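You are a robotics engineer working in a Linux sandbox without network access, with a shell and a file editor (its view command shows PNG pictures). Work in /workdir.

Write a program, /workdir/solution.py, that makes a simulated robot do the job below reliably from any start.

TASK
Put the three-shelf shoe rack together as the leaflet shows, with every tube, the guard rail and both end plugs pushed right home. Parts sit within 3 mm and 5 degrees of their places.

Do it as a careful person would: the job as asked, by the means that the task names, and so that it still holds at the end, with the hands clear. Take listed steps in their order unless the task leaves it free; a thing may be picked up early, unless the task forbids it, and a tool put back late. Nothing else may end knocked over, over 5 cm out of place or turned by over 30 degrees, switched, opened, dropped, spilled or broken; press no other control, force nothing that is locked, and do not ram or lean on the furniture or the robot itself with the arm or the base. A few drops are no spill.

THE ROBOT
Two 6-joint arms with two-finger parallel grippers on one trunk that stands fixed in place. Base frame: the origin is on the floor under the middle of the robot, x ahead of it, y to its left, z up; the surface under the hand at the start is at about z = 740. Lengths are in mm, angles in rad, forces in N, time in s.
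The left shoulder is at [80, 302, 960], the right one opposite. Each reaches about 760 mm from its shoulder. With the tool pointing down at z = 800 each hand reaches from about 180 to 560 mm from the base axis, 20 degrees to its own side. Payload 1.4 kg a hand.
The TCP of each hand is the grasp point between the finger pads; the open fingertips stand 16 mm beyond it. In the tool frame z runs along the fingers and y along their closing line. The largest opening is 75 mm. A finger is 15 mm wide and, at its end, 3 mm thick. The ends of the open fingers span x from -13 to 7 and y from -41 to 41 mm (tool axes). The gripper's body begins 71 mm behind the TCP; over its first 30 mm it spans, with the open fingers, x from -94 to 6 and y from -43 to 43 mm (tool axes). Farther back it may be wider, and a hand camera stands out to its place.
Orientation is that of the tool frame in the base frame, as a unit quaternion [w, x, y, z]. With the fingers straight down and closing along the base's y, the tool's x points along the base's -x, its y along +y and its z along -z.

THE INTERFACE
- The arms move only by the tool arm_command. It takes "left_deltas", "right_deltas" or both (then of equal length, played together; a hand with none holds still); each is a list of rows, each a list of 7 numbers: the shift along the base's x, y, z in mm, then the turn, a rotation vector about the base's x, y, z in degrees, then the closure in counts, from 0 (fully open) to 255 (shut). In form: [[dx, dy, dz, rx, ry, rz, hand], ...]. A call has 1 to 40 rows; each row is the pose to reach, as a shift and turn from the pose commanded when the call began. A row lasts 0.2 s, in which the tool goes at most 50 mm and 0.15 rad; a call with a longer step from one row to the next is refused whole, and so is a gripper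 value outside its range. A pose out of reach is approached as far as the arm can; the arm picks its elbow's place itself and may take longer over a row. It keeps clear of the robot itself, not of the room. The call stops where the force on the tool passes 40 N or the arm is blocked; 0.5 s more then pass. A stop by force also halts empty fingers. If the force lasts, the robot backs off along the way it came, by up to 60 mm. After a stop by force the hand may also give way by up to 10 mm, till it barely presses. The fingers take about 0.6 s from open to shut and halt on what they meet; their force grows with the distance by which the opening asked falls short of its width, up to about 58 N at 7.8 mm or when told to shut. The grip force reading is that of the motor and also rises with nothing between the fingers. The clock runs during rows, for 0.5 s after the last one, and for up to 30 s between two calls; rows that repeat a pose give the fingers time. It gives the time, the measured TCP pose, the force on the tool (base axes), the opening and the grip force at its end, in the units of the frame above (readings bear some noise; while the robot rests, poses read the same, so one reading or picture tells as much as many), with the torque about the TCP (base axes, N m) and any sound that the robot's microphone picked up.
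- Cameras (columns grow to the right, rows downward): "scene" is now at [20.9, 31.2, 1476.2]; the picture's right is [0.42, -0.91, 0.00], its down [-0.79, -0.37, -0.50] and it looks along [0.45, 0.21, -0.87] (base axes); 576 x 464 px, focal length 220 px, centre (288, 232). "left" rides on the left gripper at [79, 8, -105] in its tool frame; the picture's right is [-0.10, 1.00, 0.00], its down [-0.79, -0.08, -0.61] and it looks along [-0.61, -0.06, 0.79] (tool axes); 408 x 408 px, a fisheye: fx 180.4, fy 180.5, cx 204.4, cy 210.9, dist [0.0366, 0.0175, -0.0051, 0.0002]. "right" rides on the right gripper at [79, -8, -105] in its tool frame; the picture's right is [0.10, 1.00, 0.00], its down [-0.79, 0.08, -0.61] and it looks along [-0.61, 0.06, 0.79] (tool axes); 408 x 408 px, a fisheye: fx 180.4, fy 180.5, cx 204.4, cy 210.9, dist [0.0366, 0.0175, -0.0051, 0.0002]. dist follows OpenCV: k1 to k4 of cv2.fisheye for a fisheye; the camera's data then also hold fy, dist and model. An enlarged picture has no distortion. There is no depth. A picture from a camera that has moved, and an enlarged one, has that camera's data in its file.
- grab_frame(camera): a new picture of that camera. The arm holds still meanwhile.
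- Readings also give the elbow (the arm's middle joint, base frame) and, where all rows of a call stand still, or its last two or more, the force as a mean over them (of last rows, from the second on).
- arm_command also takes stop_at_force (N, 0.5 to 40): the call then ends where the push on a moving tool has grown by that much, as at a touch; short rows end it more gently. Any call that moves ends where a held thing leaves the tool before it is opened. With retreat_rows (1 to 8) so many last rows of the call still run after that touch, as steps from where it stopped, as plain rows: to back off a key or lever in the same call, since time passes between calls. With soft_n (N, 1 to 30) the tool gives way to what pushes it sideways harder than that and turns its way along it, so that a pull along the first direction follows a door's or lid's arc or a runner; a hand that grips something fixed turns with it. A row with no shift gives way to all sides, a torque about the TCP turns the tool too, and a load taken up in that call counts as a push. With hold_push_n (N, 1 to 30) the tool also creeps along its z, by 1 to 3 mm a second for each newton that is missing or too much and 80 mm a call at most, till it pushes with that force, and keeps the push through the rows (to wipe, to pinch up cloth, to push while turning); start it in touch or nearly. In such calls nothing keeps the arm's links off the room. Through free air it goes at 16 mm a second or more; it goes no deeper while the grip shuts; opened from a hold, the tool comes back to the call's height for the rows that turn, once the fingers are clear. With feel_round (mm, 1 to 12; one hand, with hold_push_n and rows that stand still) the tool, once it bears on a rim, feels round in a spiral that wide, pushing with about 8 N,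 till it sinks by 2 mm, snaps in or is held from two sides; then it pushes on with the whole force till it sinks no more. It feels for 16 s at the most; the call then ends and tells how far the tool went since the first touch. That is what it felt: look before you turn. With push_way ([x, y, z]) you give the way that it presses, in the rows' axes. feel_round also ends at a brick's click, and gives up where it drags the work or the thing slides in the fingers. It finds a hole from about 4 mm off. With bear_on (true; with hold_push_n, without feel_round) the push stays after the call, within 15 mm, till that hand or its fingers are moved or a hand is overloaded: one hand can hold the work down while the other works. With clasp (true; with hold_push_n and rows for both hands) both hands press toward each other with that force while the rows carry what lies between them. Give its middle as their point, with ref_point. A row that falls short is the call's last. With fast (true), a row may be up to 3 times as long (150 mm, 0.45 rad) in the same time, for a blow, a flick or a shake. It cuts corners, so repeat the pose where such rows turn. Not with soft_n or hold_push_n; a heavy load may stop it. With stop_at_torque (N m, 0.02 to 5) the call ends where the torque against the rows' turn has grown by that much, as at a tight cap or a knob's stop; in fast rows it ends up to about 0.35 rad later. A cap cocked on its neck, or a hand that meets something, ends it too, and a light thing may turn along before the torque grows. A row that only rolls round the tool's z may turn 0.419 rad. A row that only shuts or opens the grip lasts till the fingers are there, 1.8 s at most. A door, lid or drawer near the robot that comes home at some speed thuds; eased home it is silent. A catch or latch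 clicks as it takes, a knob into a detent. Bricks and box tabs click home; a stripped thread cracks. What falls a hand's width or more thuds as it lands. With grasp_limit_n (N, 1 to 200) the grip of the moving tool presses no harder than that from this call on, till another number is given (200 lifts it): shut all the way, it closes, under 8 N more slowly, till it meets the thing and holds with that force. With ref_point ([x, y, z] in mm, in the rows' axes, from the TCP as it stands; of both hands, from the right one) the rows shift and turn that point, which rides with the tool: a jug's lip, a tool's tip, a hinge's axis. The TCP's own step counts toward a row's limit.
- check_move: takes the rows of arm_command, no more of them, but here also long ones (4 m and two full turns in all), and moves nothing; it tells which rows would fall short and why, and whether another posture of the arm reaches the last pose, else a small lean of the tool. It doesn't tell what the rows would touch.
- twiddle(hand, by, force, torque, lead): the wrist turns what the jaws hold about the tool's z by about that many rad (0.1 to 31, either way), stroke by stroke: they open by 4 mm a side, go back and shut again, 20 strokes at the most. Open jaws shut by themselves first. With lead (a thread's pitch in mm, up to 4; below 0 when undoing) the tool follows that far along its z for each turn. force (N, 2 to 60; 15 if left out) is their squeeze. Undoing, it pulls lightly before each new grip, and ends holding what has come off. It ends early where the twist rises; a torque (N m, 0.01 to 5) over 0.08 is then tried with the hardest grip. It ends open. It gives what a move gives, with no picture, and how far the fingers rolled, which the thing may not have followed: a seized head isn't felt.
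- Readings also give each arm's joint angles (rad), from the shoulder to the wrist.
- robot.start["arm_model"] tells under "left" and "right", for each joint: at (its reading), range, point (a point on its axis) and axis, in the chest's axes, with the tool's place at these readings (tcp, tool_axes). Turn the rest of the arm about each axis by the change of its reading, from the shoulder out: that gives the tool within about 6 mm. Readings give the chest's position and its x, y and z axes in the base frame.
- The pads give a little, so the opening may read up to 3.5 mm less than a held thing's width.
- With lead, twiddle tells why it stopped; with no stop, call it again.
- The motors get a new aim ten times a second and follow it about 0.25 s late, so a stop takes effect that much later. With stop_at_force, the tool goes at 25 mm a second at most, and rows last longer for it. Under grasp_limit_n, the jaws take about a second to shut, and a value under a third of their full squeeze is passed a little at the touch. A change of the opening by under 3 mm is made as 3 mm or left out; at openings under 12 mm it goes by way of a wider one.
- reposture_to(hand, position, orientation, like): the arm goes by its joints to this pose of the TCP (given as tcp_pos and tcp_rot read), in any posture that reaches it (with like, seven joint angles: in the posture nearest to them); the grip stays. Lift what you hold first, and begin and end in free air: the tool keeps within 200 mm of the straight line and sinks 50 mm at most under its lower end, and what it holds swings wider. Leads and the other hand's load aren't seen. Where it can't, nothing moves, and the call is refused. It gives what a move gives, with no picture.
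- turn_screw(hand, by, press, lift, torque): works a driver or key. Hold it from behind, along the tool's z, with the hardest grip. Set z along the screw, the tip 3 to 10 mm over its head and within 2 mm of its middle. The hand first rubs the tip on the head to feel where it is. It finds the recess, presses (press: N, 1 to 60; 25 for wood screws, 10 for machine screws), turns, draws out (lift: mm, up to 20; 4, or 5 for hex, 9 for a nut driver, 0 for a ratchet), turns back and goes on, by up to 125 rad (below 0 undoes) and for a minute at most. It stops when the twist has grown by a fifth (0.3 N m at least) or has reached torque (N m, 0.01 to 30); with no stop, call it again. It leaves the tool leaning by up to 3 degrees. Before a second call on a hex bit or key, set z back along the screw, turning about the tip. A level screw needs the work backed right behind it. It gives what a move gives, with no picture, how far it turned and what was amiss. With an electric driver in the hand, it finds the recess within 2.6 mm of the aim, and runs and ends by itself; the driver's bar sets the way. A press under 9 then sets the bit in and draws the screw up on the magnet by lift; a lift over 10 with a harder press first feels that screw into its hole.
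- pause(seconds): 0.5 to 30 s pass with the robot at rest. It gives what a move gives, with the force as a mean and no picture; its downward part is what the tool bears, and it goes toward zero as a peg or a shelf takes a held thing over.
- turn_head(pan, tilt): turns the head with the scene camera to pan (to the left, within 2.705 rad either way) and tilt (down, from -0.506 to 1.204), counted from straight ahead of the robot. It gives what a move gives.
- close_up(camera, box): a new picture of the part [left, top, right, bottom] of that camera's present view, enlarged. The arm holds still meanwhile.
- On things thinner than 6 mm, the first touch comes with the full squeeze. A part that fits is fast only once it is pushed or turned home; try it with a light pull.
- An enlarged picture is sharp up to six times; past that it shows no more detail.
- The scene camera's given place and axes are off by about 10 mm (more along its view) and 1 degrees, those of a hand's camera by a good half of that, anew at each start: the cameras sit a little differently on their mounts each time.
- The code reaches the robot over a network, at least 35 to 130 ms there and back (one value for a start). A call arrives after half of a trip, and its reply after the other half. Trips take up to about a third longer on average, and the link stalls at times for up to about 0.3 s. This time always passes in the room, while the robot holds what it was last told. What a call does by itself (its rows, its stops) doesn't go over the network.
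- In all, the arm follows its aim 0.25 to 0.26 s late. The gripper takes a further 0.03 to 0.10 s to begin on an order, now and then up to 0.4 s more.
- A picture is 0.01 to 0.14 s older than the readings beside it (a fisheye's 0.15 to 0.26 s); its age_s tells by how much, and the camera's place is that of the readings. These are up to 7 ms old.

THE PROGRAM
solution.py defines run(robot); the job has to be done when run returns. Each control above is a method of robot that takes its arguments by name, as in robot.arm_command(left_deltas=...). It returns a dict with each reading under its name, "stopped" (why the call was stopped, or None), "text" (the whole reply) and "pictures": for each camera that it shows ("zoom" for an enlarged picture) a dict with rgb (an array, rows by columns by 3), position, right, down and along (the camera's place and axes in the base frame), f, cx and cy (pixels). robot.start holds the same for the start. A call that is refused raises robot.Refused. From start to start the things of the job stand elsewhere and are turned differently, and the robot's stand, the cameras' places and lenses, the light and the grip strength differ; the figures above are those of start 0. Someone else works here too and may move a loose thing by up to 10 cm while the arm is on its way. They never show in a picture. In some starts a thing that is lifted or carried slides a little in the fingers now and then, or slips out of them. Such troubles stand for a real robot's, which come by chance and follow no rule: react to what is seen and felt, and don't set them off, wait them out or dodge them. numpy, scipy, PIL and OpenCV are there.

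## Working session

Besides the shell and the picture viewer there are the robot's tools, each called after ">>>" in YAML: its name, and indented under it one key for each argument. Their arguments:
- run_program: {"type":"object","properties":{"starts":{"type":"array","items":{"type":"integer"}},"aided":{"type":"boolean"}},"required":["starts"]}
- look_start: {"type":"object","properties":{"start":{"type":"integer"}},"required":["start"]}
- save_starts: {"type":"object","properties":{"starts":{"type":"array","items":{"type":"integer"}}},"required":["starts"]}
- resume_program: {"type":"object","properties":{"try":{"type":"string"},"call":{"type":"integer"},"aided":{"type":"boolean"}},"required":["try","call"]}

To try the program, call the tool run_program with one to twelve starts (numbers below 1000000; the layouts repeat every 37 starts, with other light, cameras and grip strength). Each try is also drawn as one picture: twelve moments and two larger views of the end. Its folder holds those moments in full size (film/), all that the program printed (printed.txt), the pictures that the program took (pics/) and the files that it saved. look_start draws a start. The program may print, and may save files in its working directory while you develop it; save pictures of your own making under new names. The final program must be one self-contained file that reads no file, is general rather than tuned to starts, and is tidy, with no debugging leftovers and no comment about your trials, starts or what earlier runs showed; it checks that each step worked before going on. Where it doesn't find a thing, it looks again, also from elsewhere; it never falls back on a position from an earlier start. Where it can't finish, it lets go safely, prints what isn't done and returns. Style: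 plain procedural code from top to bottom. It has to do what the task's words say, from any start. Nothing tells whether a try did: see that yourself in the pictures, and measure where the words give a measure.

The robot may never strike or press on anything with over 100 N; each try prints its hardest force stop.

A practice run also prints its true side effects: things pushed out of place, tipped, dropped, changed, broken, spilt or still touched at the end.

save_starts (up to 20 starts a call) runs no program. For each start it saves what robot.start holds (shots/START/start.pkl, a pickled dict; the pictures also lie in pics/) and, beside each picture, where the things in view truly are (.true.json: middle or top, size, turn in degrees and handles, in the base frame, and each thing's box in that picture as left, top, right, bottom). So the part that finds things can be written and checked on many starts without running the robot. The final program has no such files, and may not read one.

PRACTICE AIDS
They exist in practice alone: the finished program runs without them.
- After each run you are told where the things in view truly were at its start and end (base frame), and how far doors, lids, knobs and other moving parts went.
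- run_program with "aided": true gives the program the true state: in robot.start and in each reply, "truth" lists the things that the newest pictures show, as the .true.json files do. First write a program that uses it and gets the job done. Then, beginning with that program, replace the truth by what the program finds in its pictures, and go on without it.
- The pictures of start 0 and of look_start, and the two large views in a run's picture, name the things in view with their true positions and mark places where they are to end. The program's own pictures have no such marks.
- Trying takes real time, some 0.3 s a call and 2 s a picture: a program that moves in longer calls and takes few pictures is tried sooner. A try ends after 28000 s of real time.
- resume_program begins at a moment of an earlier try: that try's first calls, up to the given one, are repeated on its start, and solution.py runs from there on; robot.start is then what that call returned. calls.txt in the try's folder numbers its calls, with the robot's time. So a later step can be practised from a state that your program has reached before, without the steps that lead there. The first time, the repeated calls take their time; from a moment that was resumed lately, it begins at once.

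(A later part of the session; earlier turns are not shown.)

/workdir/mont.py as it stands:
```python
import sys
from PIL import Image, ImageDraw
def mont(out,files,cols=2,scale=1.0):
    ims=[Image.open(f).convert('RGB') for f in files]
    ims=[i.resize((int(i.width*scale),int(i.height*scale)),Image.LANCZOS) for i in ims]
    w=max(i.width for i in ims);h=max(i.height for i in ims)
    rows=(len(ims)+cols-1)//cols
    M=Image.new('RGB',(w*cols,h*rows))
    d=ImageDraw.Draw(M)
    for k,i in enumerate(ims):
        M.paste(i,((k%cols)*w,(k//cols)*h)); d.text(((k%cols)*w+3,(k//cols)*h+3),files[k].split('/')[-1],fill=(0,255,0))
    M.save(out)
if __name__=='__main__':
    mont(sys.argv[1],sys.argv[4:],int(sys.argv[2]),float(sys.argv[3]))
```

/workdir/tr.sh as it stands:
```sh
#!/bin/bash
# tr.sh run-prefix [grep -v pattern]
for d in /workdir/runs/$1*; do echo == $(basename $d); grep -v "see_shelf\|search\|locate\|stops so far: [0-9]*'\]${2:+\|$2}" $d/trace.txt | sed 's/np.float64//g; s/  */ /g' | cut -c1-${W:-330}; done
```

```bash
cd /workdir; W=900 ./tr.sh 034; python3 mont.py tmp/a.png 2 0.8 runs/034_start7/[abcd].png
```

```text
== 034_start7
[265 425s] [{'name': 'rack end plug', 'centre': [359.0, 180.0, 766.0], 'size': [16.0, 16.0, 25.0], 'yaw': -90.0, 'tilt': 0, 'foot_top_z': [753.0, 778.0]}] [{'name': 'bent guard rail', 'centre': [321.0, 340.0, 792.0], 'size': [436.0, 10.0, 82.0], 'yaw': -90.0, 'tilt': 2, 'foot_top_z': [751.0, 833.0]}]
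```

View /workdir/tmp/a.png

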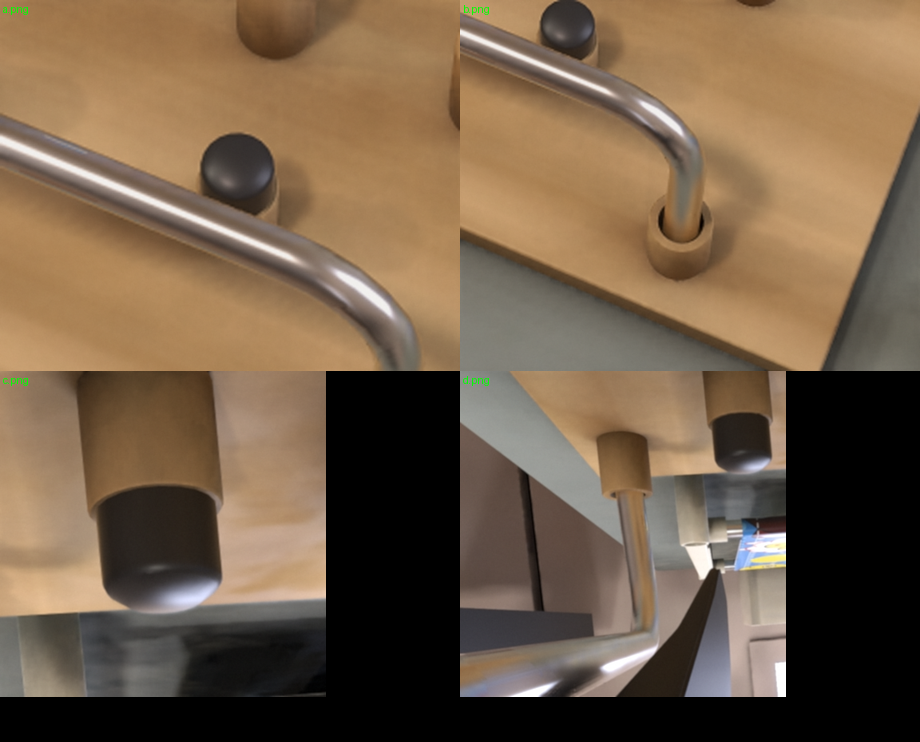

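```bash
cd /workdir && ls && wc -l src/*.py && cat build.py && cat src/core.py
```

```text
build.py
cal1.py
cal2.py
cal3.py
cal4.py
cal5.py
cal6.py
e1.py
e10.py
e11.py
e12.py
e13.py
e14.py
e15.py
e16.py
e17.py
e18.py
e19.py
e2.py
e20.py
e21.py
e3.py
e4.py
e5.py
e6.py
e7.py
e8.py
e9.py
kin.py
lib0.py
mont.py
o2.py
off.py
pics
runs
shots
solution.py
src
start0
tmp
tr.sh
vis.py
  243 src/core.py
   78 src/dev.py
  272 src/move.py
  261 src/parts.py
  277 src/see.py
  120 src/shelves.py
  585 src/steps.py
 1836 total
import sys,os
parts=['core','move','see','shelves','parts','steps']
txt=''.join(open(f'/workdir/src/{p}.py').read() for p in parts if os.path.exists(f'/workdir/src/{p}.py'))
txt=txt.replace('def run(robot)','def job(robot)')+open('/workdir/src/dev.py').read()
txt+=open(sys.argv[1]).read() if len(sys.argv)>1 else '\ndef main(robot): job(robot)\n'
open('/workdir/solution.py','w').write(txt)
compile(txt,'solution.py','exec')
import itertools

import cv2
import numpy as np
from scipy.optimize import least_squares
from scipy.spatial.transform import Rotation

# Lengths are in mm. Poses are 4x4 matrices in the table frame, which is the
# base frame as the scene camera sees it, levelled on the shelves.
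JOINTS = [0, 1, 3, 4, 5, 6]
UP = np.array([0.0, 0.0, 1.0])
FULL_OPEN = 75.0

S = {}


class Failed(Exception):
    """A step cannot be finished."""


# ---------------------------------------------------------------- geometry

def turn(v):
    return cv2.Rodrigues(np.array(v, float))[0]


def turn_vector(R):
    return Rotation.from_matrix(R).as_rotvec()


def rigid(R=np.eye(3), p=(0, 0, 0)):
    T = np.eye(4)
    T[:3, :3], T[:3, 3] = R, p
    return T


def shift(x=0.0, y=0.0, z=0.0):
    return rigid(p=(x, y, z))


def flat(x, y, z, yaw):
    return rigid(turn([0, 0, yaw]), (x, y, z))


def inv(T):
    return rigid(T[:3, :3].T, -T[:3, :3].T @ T[:3, 3])


def put(T, P):
    return np.asarray(P, float) @ T[:3, :3].T + T[:3, 3]


def nudge(x):
    return rigid(turn(x[3:6]), x[:3])


def twist(T):
    return np.r_[T[:3, 3], turn_vector(T[:3, :3])]


def about(point, v):
    R = turn(v)
    return rigid(R, point - R @ point)


def unit(v):
    return np.asarray(v, float) / np.linalg.norm(v)


def yaw_of(T):
    return np.arctan2(T[1, 0], T[0, 0])


def tool(p, yaw, pitch, roll=0.0):
    """Tool pose with the fingers heading `yaw`, dipping by `pitch` (degrees)."""
    a, b = np.radians([yaw, pitch])
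    z = np.array([np.cos(b) * np.cos(a), np.cos(b) * np.sin(a), -np.sin(b)])
    y = np.array([-np.sin(a), np.cos(a), 0.0])
    return rigid(np.c_[np.cross(y, z), y, z] @ turn([0, 0, np.radians(roll)]), p)


def blend(A, B, s):
    R = turn(s * turn_vector(B[:3, :3] @ A[:3, :3].T)) @ A[:3, :3]
    return rigid(R, A[:3, 3] + s * (B[:3, 3] - A[:3, 3]))


def gap_between(A, B):
    return np.r_[B[:3, 3] - A[:3, 3], turn_vector(B[:3, :3] @ A[:3, :3].T)]


# ---------------------------------------------------------------- the arms
# Each arm carries an error model that is learned from its camera's pictures:
# joint offsets, sag, play, a passing joint error, its foot and its camera mount.

OFFSET, SAG, PLAY, PASSING, FOOT, MOUNT = (slice(6 * k, 6 * k + 6) for k in range(6))
STIFFNESS = np.array([80.0, 80.0, 80.0, 10.0, 10.0, 10.0])
PASSING_SIZE = np.radians([0.05, 0.06, 0.08, 0.12, 0.12, 0.12])


def start_arm(hand):
    model = S['robot'].start['arm_model'][hand]
    size = np.r_[np.radians([1, 1, 1.5, 2, 2, 2, 0, 0.04, 0.08, 0.4, 0.4, 0.4, 0.08, 0, 0, 0, 0.06, 0.03]),
                 PASSING_SIZE, 12, 12, 6, np.radians([0.5, 0.5, 1]), 6, 6, 6, np.radians([0.5, 0.5, 0.5])]
    arm = dict(axis=np.array([unit(model['axis'][k]) for k in JOINTS]),
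               point=np.array(model['point'])[JOINTS] + S['robot'].start['chest position'],
               at=np.array(model['at'])[JOINTS], range=np.array(model['range'])[JOINTS],
               tcp=rigid(Rotation.from_matrix(np.array(model['tool_axes']).T).as_matrix(),
                         np.add(model['tcp'], S['robot'].start['chest position'])),
               x=np.zeros(36), cov=np.diag(size ** 2), way=np.zeros(6), closure=0, q=None, held=None)
    arm['x'][PLAY] = np.radians([-0.07, 0, 0, 0, -0.05, -0.02])
    arm['lengths'] = arm_lengths(arm)
    S[hand] = arm
    read_arm(hand, S['robot'].start)
    arm['command'] = chain(hand, arm['q'])[0]
    arm['mount'] = inv(arm['command']) @ camera_pose(S['robot'].start['pictures'][hand])


def arm_lengths(arm):
    foot, shoulder, elbow, wrist, yaw_point, roll_point = arm['point']
    upper, fore = elbow - shoulder, wrist - elbow
    bend = arm['at'][2] - np.arccos(unit(upper) @ unit(fore))
    link = np.linalg.norm(np.cross(yaw_point - wrist, arm['axis'][4]))
    centre = put(inv(arm['tcp']), yaw_point + arm['axis'][4] * ((roll_point - yaw_point) @ arm['axis'][4]))
    sense = np.sign(arm['axis'][4] @ np.cross(arm['axis'][3], arm['tcp'][:3, 2]))
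    return (np.linalg.norm(upper), np.linalg.norm(fore), link, -centre[2], -centre[0],
            np.linalg.norm((shoulder - foot)[:2]), bend, sense)


def chain(hand, q):
    """Nominal tool pose, and every joint's axis and a point on it."""
    arm, T, axes, points = S[hand], np.eye(4), [], []
    for axis, point, angle in zip(arm['axis'], arm['point'], q - arm['at']):
        axes.append(T[:3, :3] @ axis)
        points.append(put(T, point))
        T = T @ about(point, axis * angle)
    return T @ arm['tcp'], np.array(axes), np.array(points)


def jacobian(T, axes, points):
    return np.c_[np.cross(axes, T[:3, 3] - points), axes].T


def own_weight(T, axes, points):
    """Rough torque of gravity on every joint (N m)."""
    centres = np.vstack([points[0], (points[1:4] + points[2:5]) / 2, points[5], put(T, [-40, 0, -90])])
    weights = 9.8e-3 * np.array([0, 1.4, 1.0, 0.45, 0.4, 0.6])
    return np.array([axes[j] @ np.cross(weights[j:] @ (centres[j:] - points[j]), -UP) for j in range(6)])


def true_chain(hand, q):
    arm = S[hand]
    x = arm['x']
    load = own_weight(*chain(hand, q)) - [0, 7, 5.5, 1, 0, 0]
    T, axes, points = chain(hand, q + x[OFFSET] + x[SAG] * load + x[PLAY] * arm['way'] + x[PASSING])
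    foot = shift(*x[FOOT][:3]) @ about(arm['point'][0], x[FOOT][3:])
    return foot @ T, axes @ foot[:3, :3].T, put(foot, points), load


def read_arm(hand, reply):
    arm = S[hand]
    q = np.array(reply[hand + '_joint angles'])[JOINTS]
    T, axes, points = chain(hand, q)
    J = jacobian(T, axes, points)[:3]
    q = q + J.T @ np.linalg.solve(J @ J.T + 400 ** 2 * np.eye(3), reply[hand + '_tcp_pos'] - T[:3, 3])
    if arm['q'] is not None:
        step = q - arm['q']
        step *= np.abs(step) > 0.0008
        arm['way'] = np.clip(arm['way'] + step / 0.0015, -1, 1)
        keep = np.ones(36)
        keep[PASSING] = np.exp(-np.abs(step).max() / 0.25)
        arm['x'] *= keep
        arm['cov'] *= np.outer(keep, keep)
        arm['cov'][PASSING, PASSING] += np.diag((1 - keep[PASSING] ** 2 + 0.01) * PASSING_SIZE ** 2)
    arm.update(q=q, gap=reply[hand + '_finger_gap'], force=np.array(reply[hand + '_contact_force']))


def where(hand):
    """Best guess of the tool's true pose."""
    return true_chain(hand, S[hand]['q'])[0]


def camera_of(hand):
    return where(hand) @ S[hand]['mount'] @ nudge(S[hand]['x'][MOUNT])


def camera_slopes(hand):
    """How the camera's pose, in its own axes, follows the arm's error model."""
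    arm, C = S[hand], camera_of(hand)
    _, axes, points, load = true_chain(hand, arm['q'])
    own = np.kron(np.eye(2), C[:3, :3].T)
    J = own @ jacobian(C, axes, points)
    foot = own @ np.c_[np.eye(6)[:, :3], jacobian(C, np.eye(3), arm['point'][[0, 0, 0]])]
    return np.c_[J, J * load, J * arm['way'], J, foot, np.eye(6)]


def learn_arm(hand, seen, spread):
    """Kalman update of the error model from a camera pose that was measured."""
    arm, H = S[hand], camera_slopes(hand)
    K = arm['cov'] @ H.T @ np.linalg.inv(H @ arm['cov'] @ H.T + spread)
    arm['x'] = arm['x'] + K @ twist(inv(camera_of(hand)) @ seen)
    arm['cov'] = arm['cov'] - K @ H @ arm['cov']
    arm['cov'] = (arm['cov'] + arm['cov'].T) / 2


def bearing(hand, p):
    """Direction of a point from the arm's foot (degrees)."""
    d = np.asarray(p)[:2] - S[hand]['point'][0][:2]
    return np.degrees(np.arctan2(d[1], d[0]))


def posture(hand, T):
    """Joint readings for a nominal tool pose, and how far they are from their limits (rad)."""
    arm = S[hand]
    upper, fore, link, hand_length, aside, shoulder_out, bend, sense = arm['lengths']
    wrist = put(T, [-aside, 0, -hand_length])
    heading = np.radians(bearing(hand, wrist))
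    out, across = np.array([np.cos(heading), np.sin(heading), 0]), np.array([-np.sin(heading), np.cos(heading), 0])
    z = T[:3, 2]
    dip = np.arctan2(-z[2], z @ out) + np.pi / 2
    reach = np.array([np.linalg.norm((wrist - arm['point'][0])[:2]) - shoulder_out, wrist[2] - arm['point'][1][2]])
    reach -= link * np.array([np.sin(dip), np.cos(dip)])
    cosine = (reach @ reach - upper ** 2 - fore ** 2) / (2 * upper * fore)
    elbow = np.arccos(np.clip(cosine, -1, 1))
    shoulder = np.arctan2(*reach) - np.arctan2(fore * np.sin(elbow), upper + fore * np.cos(elbow))
    q = np.array([heading * arm['axis'][0][2], shoulder, elbow + bend, dip - shoulder - elbow - bend,
                  np.arccos(sense * z @ across), np.arctan2(sense * across @ T[:3, 0], across @ T[:3, 1])])
    return q, min((q - arm['range'][:, 0]).min(), (arm['range'][:, 1] - q).min(), 1.3 * (0.97 - cosine))


def joints_for(hand, target, rounds=4):
    """Joint readings that bring the true tool to `target`, and their margin."""
    T = target
    for _ in range(rounds):
        q, margin = posture(hand, T)
        T = chain(hand, q)[0] @ inv(true_chain(hand, q)[0]) @ target
    return q, margin


def reach(hand, target):
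    q, margin = joints_for(hand, target)
    if margin < -0.03:
        raise Failed(f'the {hand} hand cannot reach {np.round(target[:3, 3])}')
    return q
```

```bash
cd /workdir && cat src/move.py
```

```text
# ---------------------------------------------------------------- moving
# The joints are soft, so every row leads the wanted posture by what friction
# and the held weight will take away again.

FRICTION = np.array([2.0, 0.0, 2.5, 2.5, 4.0, 4.0]) / 1000


def call(name, **arguments):
    try:
        reply = getattr(S['robot'], name)(**arguments)
    except S['robot'].Refused as refusal:
        raise Failed(f'{name} was refused: {refusal}')
    record(name, arguments, reply)  # DEV
    if 'left_tcp_pos' in reply:
        for hand in ('left', 'right'):
            read_arm(hand, reply)
    return reply


def play(hand, poses, **options):
    """Send the arm through poses, given as it reads them. Says whether it got through."""
    arm = S[hand]
    for first in range(0, len(poses), 40):
        part = poses[first:first + 40]
        steps = [gap_between(arm['command'], T) for T in part]
        rows = [[*map(float, s[:3]), *map(float, np.degrees(s[3:])), arm['closure']] for s in steps]
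        reply = call('arm_command', **{hand + '_deltas': rows}, **options)
        arm['command'] = part[-1]
        if reply['stopped'] or 'out of reach' in reply['text']:
            arm['command'] = chain(hand, arm['q'])[0]
            return False
    return True


def give(hand, q, force, point):
    """How far the joints yield to the reaction of a force (N) that acts at a point of the tool."""
    T, axes, points = chain(hand, q)
    return jacobian(T @ shift(*point), axes, points)[:3].T @ force / 1000 / STIFFNESS


def drag(hand, q):
    """Each joint's lag from friction, and its sag under what the hand holds."""
    held = S[hand]['held']
    friction = FRICTION + [0, 0.65e-3 * abs(own_weight(*chain(hand, q))[1]) + 1e-3 * 0.1, 0, 0, 0, 0]
    return friction, give(hand, q, held['weight'] * UP, held['centre']) if held else 0 * q


def follow(hand, path, touch=False, rest=1):
    """Take the joints along a list of postures. With `touch`, the way may end against something."""
    arm, last = S[hand], S[hand]['q']
    friction, sag = drag(hand, last)
    lead = posture(hand, arm['command'])[0] - last - sag
    way = np.clip(lead / friction, -1, 1)
    strain = lead - way * friction
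    rows = []
    for k, q in enumerate(path):
        friction, sag = drag(hand, q)
        way, last = np.clip(way + (q - last) / 0.0006, -1, 1), q
        rows.append(q + friction * way + sag + strain * max(0, 1 - (k + 1) / min(len(path), 4)))
    through = play(hand, [chain(hand, q)[0] for q in rows + rows[-1:] * rest])
    if through and not touch:
        arm['command'] = chain(hand, arm['q'] + rows[-1] - last)[0]
    miss = gap_between(chain(hand, last)[0], chain(hand, arm['q'])[0])  # DEV
    DEV['log'][-1]['miss'] = miss  # DEV
    if np.linalg.norm(miss[:3]) > 4 and not touch: note('  missed by', hand, miss[:3], np.degrees(miss[3:]))  # DEV
    return through


def paced(hand, path, pace):
    """Postures along path(0..1), eased at both ends, with the tool going at most `pace` mm a row."""
    s = np.linspace(0, 1, 25)
    poses = [chain(hand, path(v))[0] for v in s]
    steps = np.array([gap_between(A, B) for A, B in zip(poses, poses[1:])])
    cost = np.maximum(np.linalg.norm(steps[:, :3], axis=1), 320 * np.linalg.norm(steps[:, 3:], axis=1)) / pace
    done = np.r_[0, np.cumsum(cost + 1e-9)]
    count = int(np.ceil(done[-1]))
    share = np.cumsum(np.convolve(np.ones(count), np.ones(min(count, 3))))
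    return [path(v) for v in np.interp(share / share[-1] * done[-1], done, s)]


def line(hand, target, pace=25.0, touch=False, rest=1):
    """Straight move of the true tool to `target`."""
    first, last = chain(hand, S[hand]['q'])[0], chain(hand, reach(hand, target))[0]
    return follow(hand, paced(hand, lambda s: posture(hand, blend(first, last, s))[0], pace), touch, rest)


def swing(hand, postures, pace=35.0):
    """Move by the joints through some postures."""
    corners = [S[hand]['q'], *postures]
    path = sum((paced(hand, lambda s: a + s * (b - a), pace) for a, b in zip(corners, corners[1:])), [])
    if not follow(hand, path):
        raise Failed(f'the {hand} arm was stopped on its way')


def settle(hand, target, point=(0, 0, 0), within=(0.8, 2.0), tries=4, pace=12.0):
    """Work against friction till `point` of the tool is where `target` has it."""
    for _ in range(tries):
        now = where(hand)
        error = put(target, point) - put(now, point)
        upright = np.linalg.norm(gap_between(now, target)[3:]) < 0.012
        if np.linalg.norm(error[:2]) < within[0] and abs(error[2]) < within[1] and upright:
            break
        line(hand, shift(*(0.85 * error)) @ now if upright else blend(now, target, 0.9), min(pace, 0.5 + np.linalg.norm(error) / 2))
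    return put(target, point) - put(where(hand), point)


def press(hand, force, point=(0, 0, 0), hold=3):
    """One push with so many newtons from where the tool stands, eased off again within the call."""
    q = S[hand]['q']
    first, rest = posture(hand, S[hand]['command'])[0], q + drag(hand, q)[1]
    last = rest + give(hand, q, force, point)
    rise = paced(hand, lambda s: first + s * (last - first), 25.0)
    fall = paced(hand, lambda s: last + s * (rest - last), 30.0)
    return play(hand, [chain(hand, p)[0] for p in rise + rise[-1:] * hold + fall + fall[-1:] * 2])


def fingers(hand, opening, rows=3):
    S[hand]['closure'] = int(round(255 * (1 - opening / FULL_OPEN)))
    play(hand, [S[hand]['command']] * rows)
    return S[hand]['gap']


# ---------------------------------------------------------------- keeping clear
# Things are boxes in S['boxes']; the arm, and what it holds, is a set of balls.

FINGER_BALLS = np.array([[-3, 1, 8, 8], [-7, 2, -10, 10], [-14, 4, -30, 14], [-14, 12, -55, 18], [-50, 12, -58, 18]])
BODY_BALLS = np.array([[-22, 16, -92, 30], [-22, -16, -92, 30], [-66, 16, -92, 30], [-66, -16, -92, 30],
                       [-44, 0, -140, 38], [-44, 0, -190, 45]])
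WRIST = np.array([-44, 0, -166.0])
CAMERA_BALLS = np.array([[84, 8, -112, 18], [58, 8, -126, 10], [35, 8, -135, 10], [12, 8, -143, 10]])


def box(name, T, half):
    S['boxes'][name] = inv(T), np.array(half, float)


def block(name, low, high):
    box(name, shift(*np.add(low, high) / 2), np.subtract(high, low) / 2)


def balls(hand, q, gap, held):
    T, _, points, _ = true_chain(hand, q)
    finger = FINGER_BALLS + [0, gap / 2, 0, 0]
    own = np.vstack([BODY_BALLS, CAMERA_BALLS * [1, 1 if hand == 'left' else -1, 1, 1], finger, finger * [1, -1, 1, 1]]
                    + ([held['balls']] if held else []))
    motor = points[4] + 22 * unit(points[4] - put(T, WRIST))
    links = np.vstack([np.linspace(points[2], points[3], 6), motor])
    return np.vstack([links, put(T, own[:, :3])]), np.r_[np.full(len(links), 44.0), own[:, 3]]


def distances(points):
    """Distance of every point (columns) from every box (rows); negative inside."""
    frames, halves = map(np.array, zip(*S['boxes'].values()))
    out = np.abs(points @ frames[:, :3, :3].transpose(0, 2, 1) + frames[:, None, :3, 3]) - halves[:, None]
    return np.linalg.norm(np.maximum(out, 0), axis=2) + np.minimum(out.max(2), 0)


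def clearance(hand, q, gap, held=None, skip=()):
    """Least distance between the arm and the things round it. Fingers and load may touch those in `skip`."""
    centres, radii = balls(hand, q, gap, held)
    apart = distances(centres) - radii
    apart[[name in skip for name in S['boxes']], 7 + len(BODY_BALLS) + len(CAMERA_BALLS):] = np.inf
    S['nearest'] = list(S['boxes'])[apart.min(1).argmin()], apart.min(0).argmin()  # DEV
    return apart.min()


def detours(hand, q):
    """The posture itself, and postures above it and nearer to the arm's foot."""
    T = chain(hand, q)[0]
    inward = unit((S[hand]['point'][0] - T[:3, 3]) * [1, 1, 0])
    found = [posture(hand, shift(*(rise * UP + back * inward)) @ T) for rise in (0, 40, 90, 160, 240, 320) for back in (0, 70, 150, 240, -90)]
    return [q] + [p for p, margin in found[1:] if margin > 0.02]


def route(hand, goal, room=22.0):
    """Shortest way to a posture, by at most two detours, that keeps `room` clear; else the roomiest."""
    arm = S[hand]
    starts, ends = detours(hand, arm['q']), detours(hand, goal)
    nodes, known = starts + ends, {}
    at_ends = [clearance(hand, q, arm['gap'], arm['held']) for q in (arm['q'], goal)]

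    def length(a, b):
        return np.linalg.norm((nodes[a] - nodes[b]) * [500, 500, 400, 200, 200, 100])

    def shortfall(a, b):
        if (a, b) not in known:
            worst = 0.0
            for s in np.linspace(0, 1, int(length(a, b) / 22) + 3):
                q = nodes[a] + s * (nodes[b] - nodes[a])
                need = min(room, *[c - 1 + 0.12 * np.linalg.norm((q - end) * 400) for c, end in zip(at_ends, (arm['q'], goal))])
                worst = max(worst, need - clearance(hand, q, arm['gap'], arm['held']))
                if worst > room:
                    break
            known[a, b] = worst
        return known[a, b]

    last = len(starts)
    ways = [[*dict.fromkeys([0, a, last + b, last])] for a in range(len(starts)) for b in range(len(ends))]
    best, least = None, room
    for way in sorted(ways, key=lambda way: sum(length(a, b) + 60 for a, b in zip(way, way[1:]))):
        legs = [*zip(way, way[1:])]
        if all(shortfall(*leg) < least - 1 for leg in legs[:1] + legs[:0:-1]):
            best, least = way, max(shortfall(*leg) for leg in legs)
            if least <= 1:
                break
    if best is None or least > room - 5:
        raise Failed(f'the {hand} arm finds no free way')
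    if least > 1: note('  tight route', least, at_ends)  # DEV
    return [nodes[k] for k in best[1:]]


def travel(hand, target, pace=35.0):
    swing(hand, route(hand, reach(hand, target)), pace)


def ease(hand, poses, gap, held=None, skip=(), least=-9.0):
    """1 if the poses lie well within reach and clear of things, 0 if one is at a limit or touches."""
    worst = 1.0
    for T in poses:
        q, margin = joints_for(hand, T, 2)
        worst = min(worst, margin / 0.12)
        if worst > least:
            worst = min(worst, clearance(hand, q, gap, held, skip) / 18)
        if worst <= least:
            break
    return worst


def easiest(options, rate, least=-9.0):
    """The option with the best rate(option, least) less its cost, and that worth. Options are (cost, option)."""
    best = None
    for cost, option in sorted(options, key=lambda o: o[0]):
        if 1 - cost <= least:
            break
        worth = rate(option, least + cost) - cost
        if worth > least:
            best, least = option, worth
    return best, least


def load(pose, weight, centre, balls):
    """What the hand holds: the part's pose in the tool frame, its weight and its balls."""
    return dict(pose=pose, weight=weight, centre=put(pose, centre), balls=np.c_[put(pose, balls[:, :3]), balls[:, 3]],
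                own=(weight, centre, balls))


def held_at(hand):
    return where(hand) @ S[hand]['held']['pose']


def seen_held(hand, T):
    """Note where the held part was seen."""
    S[hand]['held'] = load(inv(where(hand)) @ T, *S[hand]['held']['own'])


def tool_for(hand, T):
    """Tool pose that puts the held part at T."""
    return T @ inv(S[hand]['held']['pose'])


def in_sight(hand, G, point, skip=()):
    """1 if the hand's camera has a good view of a point with the tool at G, 0 if it barely shows."""
    C = G @ S[hand]['mount'] @ nudge(S[hand]['x'][MOUNT])
    aside = np.degrees(np.arccos(unit(put(inv(C), point))[2]))
    apart = distances(np.linspace(C[:3, 3], point, 30)[2:-4])[[name not in skip for name in S['boxes']]]
    return min(1, (62 - aside) / 5, (apart.min() - 3) / 8)


def back_off(hand, by=45.0, pace=15.0):
    line(hand, where(hand) @ shift(z=-by), pace)
```

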